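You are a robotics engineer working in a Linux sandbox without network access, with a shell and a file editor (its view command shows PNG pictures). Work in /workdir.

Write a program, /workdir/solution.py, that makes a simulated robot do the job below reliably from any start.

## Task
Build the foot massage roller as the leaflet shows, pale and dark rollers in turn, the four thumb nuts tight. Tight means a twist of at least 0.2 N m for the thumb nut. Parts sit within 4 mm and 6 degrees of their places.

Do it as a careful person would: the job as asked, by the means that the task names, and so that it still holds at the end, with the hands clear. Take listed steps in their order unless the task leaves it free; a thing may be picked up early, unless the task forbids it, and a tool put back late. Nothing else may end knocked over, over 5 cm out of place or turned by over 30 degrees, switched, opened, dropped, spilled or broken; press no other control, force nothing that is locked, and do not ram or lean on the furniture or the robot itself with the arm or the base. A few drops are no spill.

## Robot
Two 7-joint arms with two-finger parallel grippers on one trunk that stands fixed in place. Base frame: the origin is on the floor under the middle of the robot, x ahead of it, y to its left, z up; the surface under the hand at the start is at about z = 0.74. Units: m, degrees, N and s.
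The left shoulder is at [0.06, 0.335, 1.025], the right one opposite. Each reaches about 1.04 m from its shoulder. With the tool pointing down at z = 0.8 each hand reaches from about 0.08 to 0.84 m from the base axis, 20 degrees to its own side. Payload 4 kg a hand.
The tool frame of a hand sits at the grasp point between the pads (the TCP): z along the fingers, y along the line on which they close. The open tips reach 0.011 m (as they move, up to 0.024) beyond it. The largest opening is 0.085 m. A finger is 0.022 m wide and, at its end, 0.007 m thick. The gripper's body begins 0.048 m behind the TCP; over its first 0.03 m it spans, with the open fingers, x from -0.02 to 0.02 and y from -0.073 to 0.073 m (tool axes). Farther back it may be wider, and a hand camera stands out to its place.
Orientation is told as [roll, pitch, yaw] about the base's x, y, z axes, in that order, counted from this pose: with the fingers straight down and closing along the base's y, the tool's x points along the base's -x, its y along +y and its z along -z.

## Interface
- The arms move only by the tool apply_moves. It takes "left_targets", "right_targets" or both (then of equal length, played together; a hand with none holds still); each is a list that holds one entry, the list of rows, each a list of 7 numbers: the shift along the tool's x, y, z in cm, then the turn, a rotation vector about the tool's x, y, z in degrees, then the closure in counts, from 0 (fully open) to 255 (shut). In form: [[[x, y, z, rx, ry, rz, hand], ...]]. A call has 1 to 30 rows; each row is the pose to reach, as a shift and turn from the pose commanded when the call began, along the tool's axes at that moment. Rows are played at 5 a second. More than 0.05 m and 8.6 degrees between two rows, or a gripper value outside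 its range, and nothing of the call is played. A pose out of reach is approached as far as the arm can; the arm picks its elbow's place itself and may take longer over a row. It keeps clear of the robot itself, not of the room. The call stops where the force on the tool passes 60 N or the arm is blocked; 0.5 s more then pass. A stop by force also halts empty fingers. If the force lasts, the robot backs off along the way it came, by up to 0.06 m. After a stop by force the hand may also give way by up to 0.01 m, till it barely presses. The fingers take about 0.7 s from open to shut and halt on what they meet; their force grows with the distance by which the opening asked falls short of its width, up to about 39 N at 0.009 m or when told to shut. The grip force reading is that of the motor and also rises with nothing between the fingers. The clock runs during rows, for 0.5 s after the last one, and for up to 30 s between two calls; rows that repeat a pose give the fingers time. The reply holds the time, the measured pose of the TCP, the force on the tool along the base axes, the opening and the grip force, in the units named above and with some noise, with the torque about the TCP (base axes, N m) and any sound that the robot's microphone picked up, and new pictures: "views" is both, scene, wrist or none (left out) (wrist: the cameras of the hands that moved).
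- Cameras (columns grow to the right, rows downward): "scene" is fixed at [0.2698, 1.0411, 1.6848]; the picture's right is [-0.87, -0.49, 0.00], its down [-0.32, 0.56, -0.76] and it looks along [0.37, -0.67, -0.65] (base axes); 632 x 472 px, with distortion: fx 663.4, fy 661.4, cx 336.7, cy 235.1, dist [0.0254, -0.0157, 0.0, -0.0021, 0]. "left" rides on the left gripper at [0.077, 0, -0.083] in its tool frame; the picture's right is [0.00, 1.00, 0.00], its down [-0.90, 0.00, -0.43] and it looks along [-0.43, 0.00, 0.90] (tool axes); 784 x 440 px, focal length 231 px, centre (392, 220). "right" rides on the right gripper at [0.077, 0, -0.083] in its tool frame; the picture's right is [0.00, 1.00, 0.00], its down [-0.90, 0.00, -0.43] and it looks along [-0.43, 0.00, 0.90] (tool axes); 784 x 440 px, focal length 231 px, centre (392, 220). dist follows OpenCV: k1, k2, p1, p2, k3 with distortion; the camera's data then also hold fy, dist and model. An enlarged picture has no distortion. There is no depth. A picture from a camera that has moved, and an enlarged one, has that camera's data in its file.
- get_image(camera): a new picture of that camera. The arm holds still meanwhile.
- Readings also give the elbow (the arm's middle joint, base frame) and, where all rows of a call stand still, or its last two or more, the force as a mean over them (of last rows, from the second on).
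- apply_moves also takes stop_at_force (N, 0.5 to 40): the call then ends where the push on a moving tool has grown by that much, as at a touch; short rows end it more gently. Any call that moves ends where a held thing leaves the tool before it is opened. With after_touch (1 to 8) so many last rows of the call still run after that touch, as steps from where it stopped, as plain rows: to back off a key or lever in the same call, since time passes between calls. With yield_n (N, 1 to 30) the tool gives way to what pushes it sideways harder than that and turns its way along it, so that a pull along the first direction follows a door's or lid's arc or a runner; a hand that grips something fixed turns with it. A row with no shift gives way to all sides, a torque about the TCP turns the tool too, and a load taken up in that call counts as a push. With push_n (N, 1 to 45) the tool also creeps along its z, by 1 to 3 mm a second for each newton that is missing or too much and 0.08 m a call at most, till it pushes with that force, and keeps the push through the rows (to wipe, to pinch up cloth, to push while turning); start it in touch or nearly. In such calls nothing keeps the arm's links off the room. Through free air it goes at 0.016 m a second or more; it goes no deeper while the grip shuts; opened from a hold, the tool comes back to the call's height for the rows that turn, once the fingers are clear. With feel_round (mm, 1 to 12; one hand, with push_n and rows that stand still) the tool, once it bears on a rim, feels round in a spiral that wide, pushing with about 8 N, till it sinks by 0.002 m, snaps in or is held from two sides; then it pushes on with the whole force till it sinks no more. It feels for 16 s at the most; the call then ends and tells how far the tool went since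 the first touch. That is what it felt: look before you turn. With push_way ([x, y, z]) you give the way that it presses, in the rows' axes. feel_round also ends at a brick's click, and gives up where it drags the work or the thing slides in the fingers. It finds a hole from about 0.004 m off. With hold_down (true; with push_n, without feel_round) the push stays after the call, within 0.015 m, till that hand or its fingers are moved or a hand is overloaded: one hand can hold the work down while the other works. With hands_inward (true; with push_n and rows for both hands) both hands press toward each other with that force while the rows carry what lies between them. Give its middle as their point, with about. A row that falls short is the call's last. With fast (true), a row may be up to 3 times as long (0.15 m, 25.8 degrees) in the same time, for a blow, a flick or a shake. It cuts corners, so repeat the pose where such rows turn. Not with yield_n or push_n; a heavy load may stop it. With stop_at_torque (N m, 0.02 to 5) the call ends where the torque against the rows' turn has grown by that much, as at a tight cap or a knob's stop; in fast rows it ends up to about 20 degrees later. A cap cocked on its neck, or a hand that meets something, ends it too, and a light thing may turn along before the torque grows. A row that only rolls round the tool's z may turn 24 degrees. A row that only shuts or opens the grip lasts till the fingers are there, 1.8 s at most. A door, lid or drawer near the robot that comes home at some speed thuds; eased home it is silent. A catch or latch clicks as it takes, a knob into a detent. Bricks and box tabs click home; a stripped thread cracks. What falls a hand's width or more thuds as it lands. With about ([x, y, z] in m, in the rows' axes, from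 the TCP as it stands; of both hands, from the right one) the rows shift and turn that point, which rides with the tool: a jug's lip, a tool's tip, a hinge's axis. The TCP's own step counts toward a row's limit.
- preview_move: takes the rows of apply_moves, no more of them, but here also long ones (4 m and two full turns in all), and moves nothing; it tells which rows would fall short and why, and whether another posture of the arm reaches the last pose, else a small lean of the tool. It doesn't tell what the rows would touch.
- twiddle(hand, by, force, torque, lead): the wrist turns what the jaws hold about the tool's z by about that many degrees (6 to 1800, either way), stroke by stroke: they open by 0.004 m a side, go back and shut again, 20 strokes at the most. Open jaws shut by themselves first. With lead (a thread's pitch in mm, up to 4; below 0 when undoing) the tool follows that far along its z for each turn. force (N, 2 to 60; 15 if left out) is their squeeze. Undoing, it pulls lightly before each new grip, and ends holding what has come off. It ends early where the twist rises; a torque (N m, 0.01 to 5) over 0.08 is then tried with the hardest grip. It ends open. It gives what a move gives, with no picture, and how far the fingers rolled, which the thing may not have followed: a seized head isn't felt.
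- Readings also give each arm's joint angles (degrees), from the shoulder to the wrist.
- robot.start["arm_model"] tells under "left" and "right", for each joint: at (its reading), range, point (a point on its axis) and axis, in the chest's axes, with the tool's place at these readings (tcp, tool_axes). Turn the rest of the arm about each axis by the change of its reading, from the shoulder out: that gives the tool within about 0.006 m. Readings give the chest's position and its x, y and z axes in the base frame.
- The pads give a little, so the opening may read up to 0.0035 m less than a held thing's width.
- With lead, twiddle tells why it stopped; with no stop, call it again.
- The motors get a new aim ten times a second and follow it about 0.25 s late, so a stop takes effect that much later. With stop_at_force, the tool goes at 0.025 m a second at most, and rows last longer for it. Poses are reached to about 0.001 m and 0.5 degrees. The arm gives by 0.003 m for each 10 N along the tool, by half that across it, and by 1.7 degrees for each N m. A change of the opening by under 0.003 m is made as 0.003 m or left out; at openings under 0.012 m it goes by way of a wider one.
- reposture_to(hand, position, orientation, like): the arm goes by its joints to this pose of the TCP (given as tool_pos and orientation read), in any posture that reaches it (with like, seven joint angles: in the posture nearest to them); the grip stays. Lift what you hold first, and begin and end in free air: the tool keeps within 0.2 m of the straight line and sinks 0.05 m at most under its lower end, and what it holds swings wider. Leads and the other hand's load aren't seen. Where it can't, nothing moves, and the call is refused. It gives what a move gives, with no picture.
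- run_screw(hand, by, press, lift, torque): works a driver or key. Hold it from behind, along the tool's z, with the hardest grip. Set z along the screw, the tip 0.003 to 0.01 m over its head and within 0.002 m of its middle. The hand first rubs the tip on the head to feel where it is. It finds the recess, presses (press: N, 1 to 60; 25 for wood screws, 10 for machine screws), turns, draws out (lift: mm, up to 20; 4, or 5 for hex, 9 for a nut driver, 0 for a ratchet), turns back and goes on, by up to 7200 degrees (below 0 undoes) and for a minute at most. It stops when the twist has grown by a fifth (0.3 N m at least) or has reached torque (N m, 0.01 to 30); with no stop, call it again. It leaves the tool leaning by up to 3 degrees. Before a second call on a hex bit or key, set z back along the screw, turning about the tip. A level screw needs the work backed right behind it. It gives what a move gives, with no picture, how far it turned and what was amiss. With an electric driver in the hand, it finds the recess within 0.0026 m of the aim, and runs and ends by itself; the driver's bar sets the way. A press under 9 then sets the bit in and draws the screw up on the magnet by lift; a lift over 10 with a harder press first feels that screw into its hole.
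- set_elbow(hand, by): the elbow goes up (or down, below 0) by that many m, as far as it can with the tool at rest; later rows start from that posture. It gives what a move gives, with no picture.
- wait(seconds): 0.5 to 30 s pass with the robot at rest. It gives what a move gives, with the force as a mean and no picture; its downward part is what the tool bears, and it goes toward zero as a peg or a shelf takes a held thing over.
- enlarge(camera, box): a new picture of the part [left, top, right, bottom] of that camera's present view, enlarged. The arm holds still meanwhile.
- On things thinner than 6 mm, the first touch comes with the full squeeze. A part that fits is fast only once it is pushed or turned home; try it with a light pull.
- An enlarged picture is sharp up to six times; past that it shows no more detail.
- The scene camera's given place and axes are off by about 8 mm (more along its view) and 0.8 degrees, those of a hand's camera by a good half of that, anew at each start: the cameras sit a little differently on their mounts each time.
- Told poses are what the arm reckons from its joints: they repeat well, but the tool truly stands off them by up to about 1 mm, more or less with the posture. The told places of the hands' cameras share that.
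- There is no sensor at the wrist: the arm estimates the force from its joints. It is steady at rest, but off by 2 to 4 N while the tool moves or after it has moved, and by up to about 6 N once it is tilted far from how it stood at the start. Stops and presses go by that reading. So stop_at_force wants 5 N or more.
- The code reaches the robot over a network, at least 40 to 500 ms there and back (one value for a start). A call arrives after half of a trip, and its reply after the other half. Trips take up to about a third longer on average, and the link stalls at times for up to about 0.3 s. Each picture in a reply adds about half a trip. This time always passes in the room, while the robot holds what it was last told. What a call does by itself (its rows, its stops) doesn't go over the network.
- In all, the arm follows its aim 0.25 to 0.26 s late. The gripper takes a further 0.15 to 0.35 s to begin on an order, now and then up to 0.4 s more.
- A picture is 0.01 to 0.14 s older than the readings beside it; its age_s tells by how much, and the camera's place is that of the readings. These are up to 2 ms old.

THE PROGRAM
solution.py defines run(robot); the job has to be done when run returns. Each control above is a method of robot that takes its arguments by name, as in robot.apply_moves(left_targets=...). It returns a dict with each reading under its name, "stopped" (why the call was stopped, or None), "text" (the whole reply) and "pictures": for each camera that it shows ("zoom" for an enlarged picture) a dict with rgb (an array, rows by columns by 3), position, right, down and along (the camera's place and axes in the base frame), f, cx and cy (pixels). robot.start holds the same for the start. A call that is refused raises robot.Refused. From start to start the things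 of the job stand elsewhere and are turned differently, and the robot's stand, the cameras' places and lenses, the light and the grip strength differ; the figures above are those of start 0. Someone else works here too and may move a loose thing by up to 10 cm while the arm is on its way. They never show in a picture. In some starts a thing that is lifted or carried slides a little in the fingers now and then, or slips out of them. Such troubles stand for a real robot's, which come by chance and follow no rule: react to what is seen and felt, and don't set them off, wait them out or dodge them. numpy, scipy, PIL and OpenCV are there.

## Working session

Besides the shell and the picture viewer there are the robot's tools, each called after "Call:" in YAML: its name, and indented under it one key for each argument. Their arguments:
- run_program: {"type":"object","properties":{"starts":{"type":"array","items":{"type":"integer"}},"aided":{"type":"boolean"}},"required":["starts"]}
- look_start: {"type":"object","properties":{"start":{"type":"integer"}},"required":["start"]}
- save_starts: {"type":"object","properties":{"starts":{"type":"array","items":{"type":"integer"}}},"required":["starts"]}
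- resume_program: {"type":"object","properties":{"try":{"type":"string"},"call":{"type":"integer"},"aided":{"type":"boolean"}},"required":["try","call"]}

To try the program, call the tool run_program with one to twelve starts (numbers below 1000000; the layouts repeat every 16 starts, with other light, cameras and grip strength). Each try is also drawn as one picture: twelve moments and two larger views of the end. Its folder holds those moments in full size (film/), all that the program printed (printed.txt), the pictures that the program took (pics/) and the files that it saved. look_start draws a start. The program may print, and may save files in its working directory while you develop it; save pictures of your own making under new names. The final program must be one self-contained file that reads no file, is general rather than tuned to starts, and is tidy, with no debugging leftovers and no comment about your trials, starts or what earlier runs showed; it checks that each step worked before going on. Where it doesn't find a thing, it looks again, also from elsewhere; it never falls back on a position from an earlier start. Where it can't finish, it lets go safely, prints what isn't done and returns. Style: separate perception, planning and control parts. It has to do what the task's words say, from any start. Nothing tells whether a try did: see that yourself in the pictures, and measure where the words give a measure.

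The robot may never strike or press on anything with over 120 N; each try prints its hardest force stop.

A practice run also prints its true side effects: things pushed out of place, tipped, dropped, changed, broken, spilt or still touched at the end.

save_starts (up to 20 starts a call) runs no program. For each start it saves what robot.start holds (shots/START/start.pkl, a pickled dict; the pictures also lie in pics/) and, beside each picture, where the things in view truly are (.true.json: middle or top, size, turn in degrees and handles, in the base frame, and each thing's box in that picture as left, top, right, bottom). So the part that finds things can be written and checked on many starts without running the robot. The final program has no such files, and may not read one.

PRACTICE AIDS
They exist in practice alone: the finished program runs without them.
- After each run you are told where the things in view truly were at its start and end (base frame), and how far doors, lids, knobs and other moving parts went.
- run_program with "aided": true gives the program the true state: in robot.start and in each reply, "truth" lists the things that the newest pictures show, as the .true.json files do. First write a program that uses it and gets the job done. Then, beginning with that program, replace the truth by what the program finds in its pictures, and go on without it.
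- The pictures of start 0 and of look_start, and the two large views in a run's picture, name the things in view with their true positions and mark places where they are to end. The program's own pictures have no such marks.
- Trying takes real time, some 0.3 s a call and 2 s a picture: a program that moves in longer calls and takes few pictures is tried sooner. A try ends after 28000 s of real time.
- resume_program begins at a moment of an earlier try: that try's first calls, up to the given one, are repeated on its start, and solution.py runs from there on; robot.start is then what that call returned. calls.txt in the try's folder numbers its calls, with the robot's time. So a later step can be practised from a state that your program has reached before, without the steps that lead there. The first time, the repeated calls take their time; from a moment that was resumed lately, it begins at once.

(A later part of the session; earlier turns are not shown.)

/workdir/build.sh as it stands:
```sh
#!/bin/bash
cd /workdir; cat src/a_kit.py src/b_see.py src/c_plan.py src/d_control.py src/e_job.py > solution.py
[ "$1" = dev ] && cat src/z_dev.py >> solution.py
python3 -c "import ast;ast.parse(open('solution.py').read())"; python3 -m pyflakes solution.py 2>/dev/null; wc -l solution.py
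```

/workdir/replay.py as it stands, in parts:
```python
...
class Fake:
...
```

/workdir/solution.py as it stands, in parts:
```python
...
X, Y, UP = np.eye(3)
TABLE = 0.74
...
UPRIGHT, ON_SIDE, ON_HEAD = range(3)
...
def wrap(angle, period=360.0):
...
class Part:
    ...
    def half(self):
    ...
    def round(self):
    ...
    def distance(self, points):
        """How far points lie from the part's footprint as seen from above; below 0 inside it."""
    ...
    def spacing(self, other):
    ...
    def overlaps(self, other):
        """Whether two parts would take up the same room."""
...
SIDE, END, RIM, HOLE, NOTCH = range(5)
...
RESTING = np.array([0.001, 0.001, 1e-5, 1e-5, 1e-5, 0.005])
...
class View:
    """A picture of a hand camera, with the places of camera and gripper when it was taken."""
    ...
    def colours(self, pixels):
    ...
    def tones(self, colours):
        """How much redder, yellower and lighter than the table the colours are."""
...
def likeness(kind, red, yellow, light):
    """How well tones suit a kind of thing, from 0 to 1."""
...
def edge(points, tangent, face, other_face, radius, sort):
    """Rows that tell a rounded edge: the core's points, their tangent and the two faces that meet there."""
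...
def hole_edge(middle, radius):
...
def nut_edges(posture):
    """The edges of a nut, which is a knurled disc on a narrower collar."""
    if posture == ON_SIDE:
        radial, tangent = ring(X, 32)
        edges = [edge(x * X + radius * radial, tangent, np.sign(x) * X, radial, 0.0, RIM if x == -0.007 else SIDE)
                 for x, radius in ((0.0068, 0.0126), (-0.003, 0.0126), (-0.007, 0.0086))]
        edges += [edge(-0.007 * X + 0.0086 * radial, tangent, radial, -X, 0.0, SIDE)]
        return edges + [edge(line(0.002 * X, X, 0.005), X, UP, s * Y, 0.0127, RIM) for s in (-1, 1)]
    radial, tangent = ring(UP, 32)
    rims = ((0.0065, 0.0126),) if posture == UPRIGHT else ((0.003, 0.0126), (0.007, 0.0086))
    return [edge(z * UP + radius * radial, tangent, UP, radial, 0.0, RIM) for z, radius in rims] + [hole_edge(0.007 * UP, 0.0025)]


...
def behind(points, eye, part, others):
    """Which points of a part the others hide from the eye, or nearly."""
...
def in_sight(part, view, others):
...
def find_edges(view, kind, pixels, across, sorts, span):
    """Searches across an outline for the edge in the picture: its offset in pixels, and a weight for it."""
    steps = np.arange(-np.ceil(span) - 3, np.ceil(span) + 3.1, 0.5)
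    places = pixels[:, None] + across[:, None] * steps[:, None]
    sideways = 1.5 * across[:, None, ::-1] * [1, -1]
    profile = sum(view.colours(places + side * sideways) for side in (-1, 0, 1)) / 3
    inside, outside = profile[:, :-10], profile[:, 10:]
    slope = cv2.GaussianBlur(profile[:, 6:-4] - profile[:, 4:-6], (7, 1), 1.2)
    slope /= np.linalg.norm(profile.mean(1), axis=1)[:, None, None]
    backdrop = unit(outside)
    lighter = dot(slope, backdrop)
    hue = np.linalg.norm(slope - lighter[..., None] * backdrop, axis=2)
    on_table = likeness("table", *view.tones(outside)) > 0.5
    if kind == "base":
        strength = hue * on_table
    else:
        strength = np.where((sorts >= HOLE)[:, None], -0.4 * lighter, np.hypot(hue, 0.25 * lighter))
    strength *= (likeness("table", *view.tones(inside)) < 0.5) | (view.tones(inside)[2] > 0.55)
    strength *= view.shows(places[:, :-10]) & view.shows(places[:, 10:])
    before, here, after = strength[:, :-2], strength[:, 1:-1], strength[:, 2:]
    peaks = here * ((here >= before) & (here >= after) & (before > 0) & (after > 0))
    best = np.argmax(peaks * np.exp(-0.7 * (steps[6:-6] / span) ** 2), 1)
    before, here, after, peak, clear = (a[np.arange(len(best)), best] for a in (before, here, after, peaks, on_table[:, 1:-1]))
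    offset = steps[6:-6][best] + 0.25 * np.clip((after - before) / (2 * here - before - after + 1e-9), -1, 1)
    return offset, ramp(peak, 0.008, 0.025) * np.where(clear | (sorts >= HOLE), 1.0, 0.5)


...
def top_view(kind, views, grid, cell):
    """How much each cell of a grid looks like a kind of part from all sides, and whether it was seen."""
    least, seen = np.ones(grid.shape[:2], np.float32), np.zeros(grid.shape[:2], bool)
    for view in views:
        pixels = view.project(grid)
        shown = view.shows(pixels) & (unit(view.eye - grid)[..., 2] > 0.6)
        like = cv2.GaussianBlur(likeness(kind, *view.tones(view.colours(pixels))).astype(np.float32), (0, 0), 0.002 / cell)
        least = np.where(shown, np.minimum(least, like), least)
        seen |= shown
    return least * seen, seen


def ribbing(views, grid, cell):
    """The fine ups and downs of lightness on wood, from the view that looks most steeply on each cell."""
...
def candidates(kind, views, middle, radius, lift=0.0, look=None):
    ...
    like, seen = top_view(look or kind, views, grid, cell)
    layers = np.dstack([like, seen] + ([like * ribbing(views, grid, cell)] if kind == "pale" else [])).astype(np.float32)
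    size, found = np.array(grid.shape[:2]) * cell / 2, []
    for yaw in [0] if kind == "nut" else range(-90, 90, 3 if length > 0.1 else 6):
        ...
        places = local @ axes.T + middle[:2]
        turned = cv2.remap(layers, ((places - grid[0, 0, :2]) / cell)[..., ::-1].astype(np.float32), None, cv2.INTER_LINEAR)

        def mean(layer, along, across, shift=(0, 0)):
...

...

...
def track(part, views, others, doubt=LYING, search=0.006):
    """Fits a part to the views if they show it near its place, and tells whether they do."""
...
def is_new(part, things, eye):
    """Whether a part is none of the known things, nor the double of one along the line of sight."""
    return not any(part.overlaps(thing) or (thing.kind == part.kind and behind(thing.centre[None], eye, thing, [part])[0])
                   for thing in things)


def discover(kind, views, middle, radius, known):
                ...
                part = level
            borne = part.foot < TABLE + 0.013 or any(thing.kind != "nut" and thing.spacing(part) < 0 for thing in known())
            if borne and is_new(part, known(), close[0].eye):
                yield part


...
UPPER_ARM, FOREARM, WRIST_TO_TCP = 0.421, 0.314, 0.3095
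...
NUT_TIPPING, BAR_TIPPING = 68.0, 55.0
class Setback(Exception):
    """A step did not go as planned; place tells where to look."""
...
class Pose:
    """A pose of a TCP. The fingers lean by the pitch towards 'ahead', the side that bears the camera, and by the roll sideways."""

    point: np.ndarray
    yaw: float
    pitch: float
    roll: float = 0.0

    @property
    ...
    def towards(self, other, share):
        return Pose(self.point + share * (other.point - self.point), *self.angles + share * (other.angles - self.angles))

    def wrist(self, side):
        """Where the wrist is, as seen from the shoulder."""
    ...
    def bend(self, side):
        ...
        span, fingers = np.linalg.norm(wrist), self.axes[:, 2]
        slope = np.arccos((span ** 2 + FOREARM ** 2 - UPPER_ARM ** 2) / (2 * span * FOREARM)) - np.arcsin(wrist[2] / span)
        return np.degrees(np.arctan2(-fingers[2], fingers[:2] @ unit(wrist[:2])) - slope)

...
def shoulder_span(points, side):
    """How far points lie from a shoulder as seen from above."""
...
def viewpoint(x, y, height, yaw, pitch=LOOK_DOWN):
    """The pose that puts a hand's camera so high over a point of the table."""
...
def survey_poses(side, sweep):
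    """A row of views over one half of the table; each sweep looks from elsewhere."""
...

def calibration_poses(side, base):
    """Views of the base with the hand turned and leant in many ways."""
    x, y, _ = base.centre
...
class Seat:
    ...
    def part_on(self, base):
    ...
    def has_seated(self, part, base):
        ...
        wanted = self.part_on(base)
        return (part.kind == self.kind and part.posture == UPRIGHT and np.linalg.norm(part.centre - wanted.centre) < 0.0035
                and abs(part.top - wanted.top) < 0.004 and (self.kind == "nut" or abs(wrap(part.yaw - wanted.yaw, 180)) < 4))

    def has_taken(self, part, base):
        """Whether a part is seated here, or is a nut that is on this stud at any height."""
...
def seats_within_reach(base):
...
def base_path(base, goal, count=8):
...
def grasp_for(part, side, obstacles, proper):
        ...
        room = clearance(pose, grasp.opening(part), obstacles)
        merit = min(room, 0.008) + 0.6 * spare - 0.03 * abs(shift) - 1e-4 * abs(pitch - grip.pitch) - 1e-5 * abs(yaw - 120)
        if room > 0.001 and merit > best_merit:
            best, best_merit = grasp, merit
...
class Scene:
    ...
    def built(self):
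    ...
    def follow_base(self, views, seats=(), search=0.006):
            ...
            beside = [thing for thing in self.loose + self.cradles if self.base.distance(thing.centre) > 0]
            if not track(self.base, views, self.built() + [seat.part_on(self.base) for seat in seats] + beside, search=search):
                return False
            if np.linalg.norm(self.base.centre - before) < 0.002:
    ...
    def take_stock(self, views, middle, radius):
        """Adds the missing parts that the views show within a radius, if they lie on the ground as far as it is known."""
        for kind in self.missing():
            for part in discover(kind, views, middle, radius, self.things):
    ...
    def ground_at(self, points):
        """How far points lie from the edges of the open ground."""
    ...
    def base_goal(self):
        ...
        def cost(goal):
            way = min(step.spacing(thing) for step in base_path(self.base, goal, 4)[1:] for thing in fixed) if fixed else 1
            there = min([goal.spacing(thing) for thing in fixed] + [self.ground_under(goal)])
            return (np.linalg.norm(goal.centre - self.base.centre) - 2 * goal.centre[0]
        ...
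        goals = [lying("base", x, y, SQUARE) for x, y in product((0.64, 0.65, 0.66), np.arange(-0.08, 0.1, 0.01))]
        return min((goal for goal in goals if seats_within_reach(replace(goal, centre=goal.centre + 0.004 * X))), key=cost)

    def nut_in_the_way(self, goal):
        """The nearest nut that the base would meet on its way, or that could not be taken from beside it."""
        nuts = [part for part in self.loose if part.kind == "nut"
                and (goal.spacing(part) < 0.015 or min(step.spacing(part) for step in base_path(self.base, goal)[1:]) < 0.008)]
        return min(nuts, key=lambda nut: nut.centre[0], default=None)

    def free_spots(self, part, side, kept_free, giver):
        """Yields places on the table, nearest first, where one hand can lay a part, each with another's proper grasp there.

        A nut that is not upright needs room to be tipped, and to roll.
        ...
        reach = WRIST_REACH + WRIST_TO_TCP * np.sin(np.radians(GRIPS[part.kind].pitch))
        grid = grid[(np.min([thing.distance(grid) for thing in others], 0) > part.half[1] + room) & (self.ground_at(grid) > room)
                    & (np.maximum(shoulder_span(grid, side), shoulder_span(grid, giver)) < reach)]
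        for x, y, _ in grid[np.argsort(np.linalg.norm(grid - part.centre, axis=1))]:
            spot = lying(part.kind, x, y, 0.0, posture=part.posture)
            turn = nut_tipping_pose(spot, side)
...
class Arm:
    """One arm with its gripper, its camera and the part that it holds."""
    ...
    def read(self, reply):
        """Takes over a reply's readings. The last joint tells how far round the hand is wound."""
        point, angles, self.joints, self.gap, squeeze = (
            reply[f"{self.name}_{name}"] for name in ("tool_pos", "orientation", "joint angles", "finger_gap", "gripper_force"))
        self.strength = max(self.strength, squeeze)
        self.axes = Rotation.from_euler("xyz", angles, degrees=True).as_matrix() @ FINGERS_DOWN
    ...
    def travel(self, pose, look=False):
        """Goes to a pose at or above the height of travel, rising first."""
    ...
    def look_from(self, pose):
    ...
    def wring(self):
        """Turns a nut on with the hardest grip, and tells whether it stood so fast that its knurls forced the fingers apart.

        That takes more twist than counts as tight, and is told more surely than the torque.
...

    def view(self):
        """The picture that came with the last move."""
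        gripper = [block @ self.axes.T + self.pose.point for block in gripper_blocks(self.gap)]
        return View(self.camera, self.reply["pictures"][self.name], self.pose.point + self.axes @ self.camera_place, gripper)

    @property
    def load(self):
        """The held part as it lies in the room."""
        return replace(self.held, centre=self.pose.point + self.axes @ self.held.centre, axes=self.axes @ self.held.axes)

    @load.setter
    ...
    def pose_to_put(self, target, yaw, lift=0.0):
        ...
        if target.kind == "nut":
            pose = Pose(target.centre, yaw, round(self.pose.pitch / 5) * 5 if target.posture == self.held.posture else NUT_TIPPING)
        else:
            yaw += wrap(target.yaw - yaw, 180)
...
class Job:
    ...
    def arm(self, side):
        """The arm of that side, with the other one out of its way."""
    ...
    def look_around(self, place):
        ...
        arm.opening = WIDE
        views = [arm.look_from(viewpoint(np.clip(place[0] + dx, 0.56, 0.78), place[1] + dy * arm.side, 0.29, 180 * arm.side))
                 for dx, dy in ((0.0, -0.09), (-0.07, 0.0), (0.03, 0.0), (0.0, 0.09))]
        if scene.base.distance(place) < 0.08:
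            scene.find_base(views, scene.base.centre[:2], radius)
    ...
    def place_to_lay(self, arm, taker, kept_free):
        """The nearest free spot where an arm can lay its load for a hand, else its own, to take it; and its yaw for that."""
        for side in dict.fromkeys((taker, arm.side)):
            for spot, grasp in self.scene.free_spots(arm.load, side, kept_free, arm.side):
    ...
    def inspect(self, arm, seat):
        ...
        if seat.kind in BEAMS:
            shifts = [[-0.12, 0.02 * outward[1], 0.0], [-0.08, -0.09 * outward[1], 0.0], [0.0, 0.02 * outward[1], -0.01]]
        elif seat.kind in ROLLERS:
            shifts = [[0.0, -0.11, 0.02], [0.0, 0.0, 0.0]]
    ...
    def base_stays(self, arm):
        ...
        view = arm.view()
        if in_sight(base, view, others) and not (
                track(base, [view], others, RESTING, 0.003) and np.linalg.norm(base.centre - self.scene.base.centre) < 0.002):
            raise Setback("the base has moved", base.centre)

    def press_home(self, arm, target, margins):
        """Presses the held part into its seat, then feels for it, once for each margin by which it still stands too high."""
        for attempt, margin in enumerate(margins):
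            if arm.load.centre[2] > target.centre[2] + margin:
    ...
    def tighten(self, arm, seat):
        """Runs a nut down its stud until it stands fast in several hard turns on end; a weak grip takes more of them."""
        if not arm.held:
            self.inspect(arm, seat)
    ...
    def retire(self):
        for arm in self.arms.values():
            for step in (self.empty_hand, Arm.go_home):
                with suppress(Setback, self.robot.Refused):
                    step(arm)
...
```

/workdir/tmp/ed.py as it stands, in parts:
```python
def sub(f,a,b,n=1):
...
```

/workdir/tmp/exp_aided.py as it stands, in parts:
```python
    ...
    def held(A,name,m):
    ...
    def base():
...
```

```bash
cd /workdir && cat tmp/ed.py; cat tmp/mc.py | head -80; cat tmp/rp.py
```

```text
def sub(f,a,b,n=1):
    f='/workdir/src/'+{'a':'a_kit','b':'b_see','c':'c_plan','d':'d_control','e':'e_job','z':'z_dev'}[f]+'.py'
    s=open(f).read(); assert s.count(a)>=1,(f,a); open(f,'w').write(s.replace(a,b) if n==0 else s.replace(a,b,n))
def cut(f,a,b,new):
    f='/workdir/src/'+{'a':'a_kit','b':'b_see','c':'c_plan','d':'d_control','e':'e_job','z':'z_dev'}[f]+'.py'
    s=open(f).read(); i=s.index(a); j=s.index(b,i+1) if b else len(s); open(f,'w').write(s[:i]+new+s[j:])
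"""planning only: python3 mc.py first last  (seeds; 0 = no trouble)"""
from plan import *
import glob,time,os
class A(Arm):
    def __init__(s,side): s.side=side; s.name='left' if side>0 else 'right'; s.held=None; s.gap=0.04; s.pose=home_pose(side)
    axes=property(lambda s:s.pose.axes)
    def go_home(s): pass
class J(Job):
    def __init__(s,sc,rng): s.scene=sc; s.arms={k:A(k) for k in (1,-1)}; s.rng=rng; s.log=[]; s.n=0; s.when=set() if rng is None else set(rng.integers(0,17,3))
    def disturb(s,part):
        sc=s.scene
        for _ in range(200):
            r=s.rng.uniform(0.03,0.1); a=s.rng.uniform(0,360)
            q=lying(part.kind,*(part.centre+r*spin(a)[:,0])[:2],part.yaw+s.rng.uniform(-15,15))
            if sc.ground_under(q)>0.012 and min(q.spacing(t) for t in sc.things() if t is not part)>0.01:
                s.log.append(f'MOVED {part.kind}{np.round(q.centre[:2]*1000)}{q.yaw:.0f}'); part.centre,part.axes=q.centre,q.axes; raise Setback('moved')
    def pick(s,part,grasp):
        s.n+=1
        if s.n-1 in s.when: s.disturb(part)
        arm=s.arms[grasp.side]; arm.pose=grasp.pose(part); arm.gap=grasp.width(part)
        if part.round: part.axes=spin(arm.pose.yaw+180)
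        elif part.axes[:,0]@ahead(arm.pose.yaw)<0: part.axes=part.axes@spin(180)
        s.scene.loose.remove(part); arm.load=part; s.log.append(f'{arm.name[0]}:{part.kind}')
    def put_down(s,arm,taker,kept_free=(),turned=False):
        spot,yaw=s.place_to_lay(arm,taker,kept_free); s.scene.loose.append(spot); arm.held=None; s.log[-1]+=f'>{np.round(spot.centre[:2]*1000).astype(int)}'
    def draw_base(s,goal):
        sc=s.scene; m=min(st.spacing(t) for st in base_path(sc.base,goal)[1:] for t in sc.loose+sc.cradles); sc.base=goal; s.log.append(f'BASE{np.round(goal.centre[:2]*1000)} gap {m*1000:.0f}')
    def fill(s,seat):
        s.fetch(seat); arm=s.arms[seat.side]; arm.held=None; s.scene.filled.append(seat); s.log.pop()
if __name__=='__main__':
  for seed in range(int(sys.argv[1]),int(sys.argv[2])+1):
    for f in sorted(glob.glob('scenes/*.pkl')):
        if len(sys.argv)>3 and f[7:10] not in sys.argv[3:]: continue
        sc,S=load(f); j=J(sc,np.random.default_rng([seed,int(f[7:10])]) if seed else None); t=time.time(); bad=None
        while j.still_to_do() and not bad:
            try: j.bring_base_near(); j.fill(j.still_to_do()[0])
            except Setback as e:
                if str(e)!='moved': bad=f'FAIL {j.still_to_do()[0].name}: {e}'
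        edge=sc.MIDDLE[0]-sc.EXTENT[0]+sc.CELL*np.argmax(sc.room[:,124]>0)
        print(seed,f[7:10],f'edge {edge:.3f} {time.time()-t:.0f}s',bad or 'ok',*j.log,flush=True)
        if bad: draw(sc,[a.load for a in j.arms.values() if a.held],out=f'/workdir/tmp/f_{seed}_{f[7:10]}.png')
"""rp.py run stop from : replay with the present solution.py and print the log from a call on"""
import sys,io,contextlib; sys.path.insert(0,'/workdir')
from replay import *
G={'__name__':'sol'}; exec(open('/workdir/solution.py').read(),G)
with contextlib.redirect_stdout(io.StringIO()) as o: G['run'](Fake('/workdir/runs/'+sys.argv[1],int(sys.argv[2])))
for l in G['LOG']:
    if int(l.split()[0][1:])>=int(sys.argv[3]): print(l[:190])
print(o.getvalue()[-300:])
```

```bash
cd /workdir/tmp && cat ../replay.py && cat > tidy1.py <<'E'
from ed import *
sub('b','''    return [edge(z * UP + radius * radial, tangent, UP, radial, 0.0, RIM) for z, radius in rims] + [hole_edge(0.007 * UP, 0.0025)]
''','''    edges = [edge(z * UP + radius * radial, tangent, UP, radial, 0.0, RIM) for z, radius in rims]
    return edges + [hole_edge(0.007 * UP, 0.0025)]
''')
sub('b','''    before, here, after, peak, clear = (a[np.arange(len(best)), best] for a in (before, here, after, peaks, on_table[:, 1:-1]))
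''','''    before, here, after, peak, clear = (
        values[np.arange(len(best)), best] for values in (before, here, after, peaks, on_table[:, 1:-1]))
''')
sub('b','''        like = cv2.GaussianBlur(likeness(kind, *view.tones(view.colours(pixels))).astype(np.float32), (0, 0), 0.002 / cell)
''','''        like = likeness(kind, *view.tones(view.colours(pixels))).astype(np.float32)
        like = cv2.GaussianBlur(like, (0, 0), 0.002 / cell)
''')
sub('b','''    layers = np.dstack([like, seen] + ([like * ribbing(views, grid, cell)] if kind == "pale" else [])).astype(np.float32)
''','''    ribs = [like * ribbing(views, grid, cell)] if kind == "pale" else []
    layers = np.dstack([like, seen, *ribs]).astype(np.float32)
''')
sub('b','''        turned = cv2.remap(layers, ((places - grid[0, 0, :2]) / cell)[..., ::-1].astype(np.float32), None, cv2.INTER_LINEAR)
''','''        cells = (places - grid[0, 0, :2]) / cell
        turned = cv2.remap(layers, cells[..., ::-1].astype(np.float32), None, cv2.INTER_LINEAR)
''')
sub('b','''    return not any(part.overlaps(thing) or (thing.kind == part.kind and behind(thing.centre[None], eye, thing, [part])[0])
                   for thing in things)
''','''    doubles = (behind(thing.centre[None], eye, thing, [part])[0] for thing in things if thing.kind == part.kind)
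    return not (any(part.overlaps(thing) for thing in things) or any(doubles))
''')
sub('b','''            borne = part.foot < TABLE + 0.013 or any(thing.kind != "nut" and thing.spacing(part) < 0 for thing in known())
            if borne and is_new(part, known(), close[0].eye):
''','''            bearers = (thing.spacing(part) < 0 for thing in known() if thing.kind != "nut")
            if (part.foot < TABLE + 0.013 or any(bearers)) and is_new(part, known(), close[0].eye):
''')
sub('c','''    """A pose of a TCP. The fingers lean by the pitch towards 'ahead', the side that bears the camera, and by the roll sideways."""
''','''    """A pose of a TCP.

    The fingers lean by the pitch towards 'ahead', the side that bears the camera, and by the roll sideways.
    """
''')
sub('c','''        return Pose(self.point + share * (other.point - self.point), *self.angles + share * (other.angles - self.angles))
''','''        point = self.point + share * (other.point - self.point)
        return Pose(point, *self.angles + share * (other.angles - self.angles))
''')
sub('c','''        slope = np.arccos((span ** 2 + FOREARM ** 2 - UPPER_ARM ** 2) / (2 * span * FOREARM)) - np.arcsin(wrist[2] / span)
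''','''        at_wrist = np.arccos((span ** 2 + FOREARM ** 2 - UPPER_ARM ** 2) / (2 * span * FOREARM))
        slope = at_wrist - np.arcsin(wrist[2] / span)
''')
sub('c','''        return (part.kind == self.kind and part.posture == UPRIGHT and np.linalg.norm(part.centre - wanted.centre) < 0.0035
                and abs(part.top - wanted.top) < 0.004 and (self.kind == "nut" or abs(wrap(part.yaw - wanted.yaw, 180)) < 4))
''','''        return (part.kind == self.kind and part.posture == UPRIGHT
                and np.linalg.norm(part.centre - wanted.centre) < 0.0035 and abs(part.top - wanted.top) < 0.004
                and (self.kind == "nut" or abs(wrap(part.yaw - wanted.yaw, 180)) < 4))
''')
sub('c','''        merit = min(room, 0.008) + 0.6 * spare - 0.03 * abs(shift) - 1e-4 * abs(pitch - grip.pitch) - 1e-5 * abs(yaw - 120)
''','''        oddness = 0.03 * abs(shift) + 1e-4 * abs(pitch - grip.pitch) + 1e-5 * abs(yaw - 120)
        merit = min(room, 0.008) + 0.6 * spare - oddness
''')
sub('c','''            if not track(self.base, views, self.built() + [seat.part_on(self.base) for seat in seats] + beside, search=search):
''','''            others = self.built() + [seat.part_on(self.base) for seat in seats] + beside
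            if not track(self.base, views, others, search=search):
''')
sub('c','''        """Adds the missing parts that the views show within a radius, if they lie on the ground as far as it is known."""
''','''        """Adds the missing parts that the views show within a radius, unless they lie off the known ground."""
''')
sub('c','''            way = min(step.spacing(thing) for step in base_path(self.base, goal, 4)[1:] for thing in fixed) if fixed else 1
''','''            way = min((step.spacing(thing) for step in base_path(self.base, goal, 4)[1:] for thing in fixed), default=1)
''')
sub('c','''        return min((goal for goal in goals if seats_within_reach(replace(goal, centre=goal.centre + 0.004 * X))), key=cost)
''','''        goals = [goal for goal in goals if seats_within_reach(replace(goal, centre=goal.centre + 0.004 * X))]
        return min(goals, key=cost)
''')
sub('c','''        nuts = [part for part in self.loose if part.kind == "nut"
                and (goal.spacing(part) < 0.015 or min(step.spacing(part) for step in base_path(self.base, goal)[1:]) < 0.008)]
''','''        way = base_path(self.base, goal)[1:]
        nuts = [part for part in self.loose if part.kind == "nut"
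                and (goal.spacing(part) < 0.015 or min(step.spacing(part) for step in way) < 0.008)]
''')
sub('c','''        """Yields places on the table, nearest first, where one hand can lay a part, each with another's proper grasp there.
''','''        """Yields places, nearest first, where one hand can lay a part, each with another's proper grasp there.
''')
sub('c','''        grid = grid[(np.min([thing.distance(grid) for thing in others], 0) > part.half[1] + room) & (self.ground_at(grid) > room)
                    & (np.maximum(shoulder_span(grid, side), shoulder_span(grid, giver)) < reach)]
''','''        grid = grid[(np.min([thing.distance(grid) for thing in others], 0) > part.half[1] + room)
                    & (self.ground_at(grid) > room)
                    & (np.maximum(shoulder_span(grid, side), shoulder_span(grid, giver)) < reach)]
''')
sub('d','''        point, angles, self.joints, self.gap, squeeze = (
            reply[f"{self.name}_{name}"] for name in ("tool_pos", "orientation", "joint angles", "finger_gap", "gripper_force"))
''','''        names = ("tool_pos", "orientation", "joint angles", "finger_gap", "gripper_force")
        point, angles, self.joints, self.gap, squeeze = (reply[f"{self.name}_{name}"] for name in names)
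''')
sub('d','''        """Turns a nut on with the hardest grip, and tells whether it stood so fast that its knurls forced the fingers apart.
''','''        """Turns a nut on with the hardest grip, and tells whether it stood so fast that its knurls parted the fingers.
''')
sub('d','''        return View(self.camera, self.reply["pictures"][self.name], self.pose.point + self.axes @ self.camera_place, gripper)
''','''        eye = self.pose.point + self.axes @ self.camera_place
        return View(self.camera, self.reply["pictures"][self.name], eye, gripper)
''')
sub('d','''        return replace(self.held, centre=self.pose.point + self.axes @ self.held.centre, axes=self.axes @ self.held.axes)
''','''        centre = self.pose.point + self.axes @ self.held.centre
        return replace(self.held, centre=centre, axes=self.axes @ self.held.axes)
''')
sub('d','''            pose = Pose(target.centre, yaw, round(self.pose.pitch / 5) * 5 if target.posture == self.held.posture else NUT_TIPPING)
''','''            pitch = round(self.pose.pitch / 5) * 5 if target.posture == self.held.posture else NUT_TIPPING
            pose = Pose(target.centre, yaw, pitch)
''')
sub('e','''        views = [arm.look_from(viewpoint(np.clip(place[0] + dx, 0.56, 0.78), place[1] + dy * arm.side, 0.29, 180 * arm.side))
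                 for dx, dy in ((0.0, -0.09), (-0.07, 0.0), (0.03, 0.0), (0.0, 0.09))]
''','''        views = [arm.look_from(pose) for pose in search_poses(arm.side, place)]
''')
sub('c','''def calibration_poses(side, base):
''','''def search_poses(side, place):
    """Views from all sides of a place."""
    return [viewpoint(np.clip(place[0] + dx, 0.56, 0.78), place[1] + dy * side, 0.29, 180 * side)
            for dx, dy in ((0.0, -0.09), (-0.07, 0.0), (0.03, 0.0), (0.0, 0.09))]


def calibration_poses(side, base):
''')
sub('e','''        """The nearest free spot where an arm can lay its load for a hand, else its own, to take it; and its yaw for that."""
''','''        """The nearest free spot, and the yaw, for an arm to lay its load where the taker, or else itself, gets it."""
''')
sub('e','''            shifts = [[-0.12, 0.02 * outward[1], 0.0], [-0.08, -0.09 * outward[1], 0.0], [0.0, 0.02 * outward[1], -0.01]]
''','''            shifts = np.array([[-0.12, 0.02, 0.0], [-0.08, -0.09, 0.0], [0.0, 0.02, -0.01]]) * [1, outward[1], 1]
''')
sub('e','''        if in_sight(base, view, others) and not (
                track(base, [view], others, RESTING, 0.003) and np.linalg.norm(base.centre - self.scene.base.centre) < 0.002):
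            raise Setback("the base has moved", base.centre)
''','''        if in_sight(base, view, others) and not (track(base, [view], others, RESTING, 0.003)
                                                 and np.linalg.norm(base.centre - self.scene.base.centre) < 0.002):
            raise Setback("the base has moved", base.centre)
''')
sub('e','''        """Presses the held part into its seat, then feels for it, once for each margin by which it still stands too high."""
''','''        """Presses the held part into its seat, then feels for it, once for each margin by which it is too high."""
''')
sub('e','''        """Runs a nut down its stud until it stands fast in several hard turns on end; a weak grip takes more of them."""
''','''        """Runs a nut down its stud until it stands fast in several hard turns on end; a weak grip takes more."""
''')
sub('e','''            for step in (self.empty_hand, Arm.go_home):
''','''            for step in (self.empty_hand, Arm.withdraw):
''')
sub('d','''    def view(self):
''','''    def withdraw(self):
        """Goes high up and aside, with the work in view."""
        self.travel(survey_poses(self.side, 0)[0])

    def view(self):
''')
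E
python3 tidy1.py && cd .. && ./build.sh && awk 'length>120{print FILENAME":"FNR": "length}' solution.py
```

```text
"""python3 replay.py runs/NNN [stop_call] : replays recorded replies through solution.py"""
import sys,pickle,cv2,numpy as np
class Done(BaseException): pass
def unpack(r):
    r=dict(r); r['pictures']={k:{**p,'rgb':cv2.imdecode(p['rgb'],1)} for k,p in r['pictures'].items()}; return r
class Fake:
    replay=True
    class Refused(Exception): pass
    def __init__(s,d,stop=10**9): s.R=pickle.load(open(d+'/rec.pkl','rb')); s.start=unpack(s.R[0][2]); s.i=0; s.stop=stop
    def __getattr__(s,n):
        def f(**k):
            s.i+=1
            if s.i>=len(s.R) or s.i>s.stop or s.R[s.i][0]!=n: raise Done(s.i)
            if isinstance(s.R[s.i][2],str): raise s.Refused(s.R[s.i][2])
            return unpack(s.R[s.i][2])
        return f
1678 solution.py
```

```bash
cd /workdir && cat > tmp/same.py <<'E'
"""same.py run... : replays with the present solution.py and tells where its calls first differ from the recorded ones"""
import sys,io,contextlib; sys.path.insert(0,'/workdir')
from replay import *
class Cmp(Fake):
    worst=0; first=None
    def __getattr__(s,n):
        f=Fake.__getattr__(s,n)
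        def g(**k):
            r=f(**k); K=s.R[s.i][1]
            for a in set(k)|set(K):
                try: d=0 if k.get(a)==K.get(a) else np.abs(np.array(k[a],float)-np.array(K[a],float)).max()
                except Exception: d=99
                if d>1e-3 and s.first is None: s.first=(s.i,a,d)
            return r
        return g
for run in sys.argv[1:]:
    G={'__name__':'sol'}; exec(open('/workdir/solution.py').read(),G); c=Cmp('/workdir/runs/'+run)
    try:
        with contextlib.redirect_stdout(io.StringIO()): G['run'](c)
    except Done: pass
    print(run,'calls',c.i,'of',len(c.R)-1,'first difference',c.first,flush=True)
E
(python3 tmp/same.py 039_start213 039_start205 & python3 tmp/same.py 039_start203 039_start212; wait)
```

```text
039_start203 calls 879 of 878 first difference (878, 'right_targets', 99)
039_start213 calls 728 of 727 first difference (727, 'left_targets', 99)
039_start212 calls 619 of 618 first difference (618, 'right_targets', 99)
039_start205 calls 669 of 668 first difference (668, 'left_targets', 99)
```

```bash
cd /workdir && ./build.sh && cp solution.py tmp/final_v1.py && md5sum solution.py && grep -n -i -E "truth|pickle|open\(|dev" solution.py
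```

```text
1678 solution.py
e6e957b291669ecc126f8bcbaabf9ccd  solution.py
```

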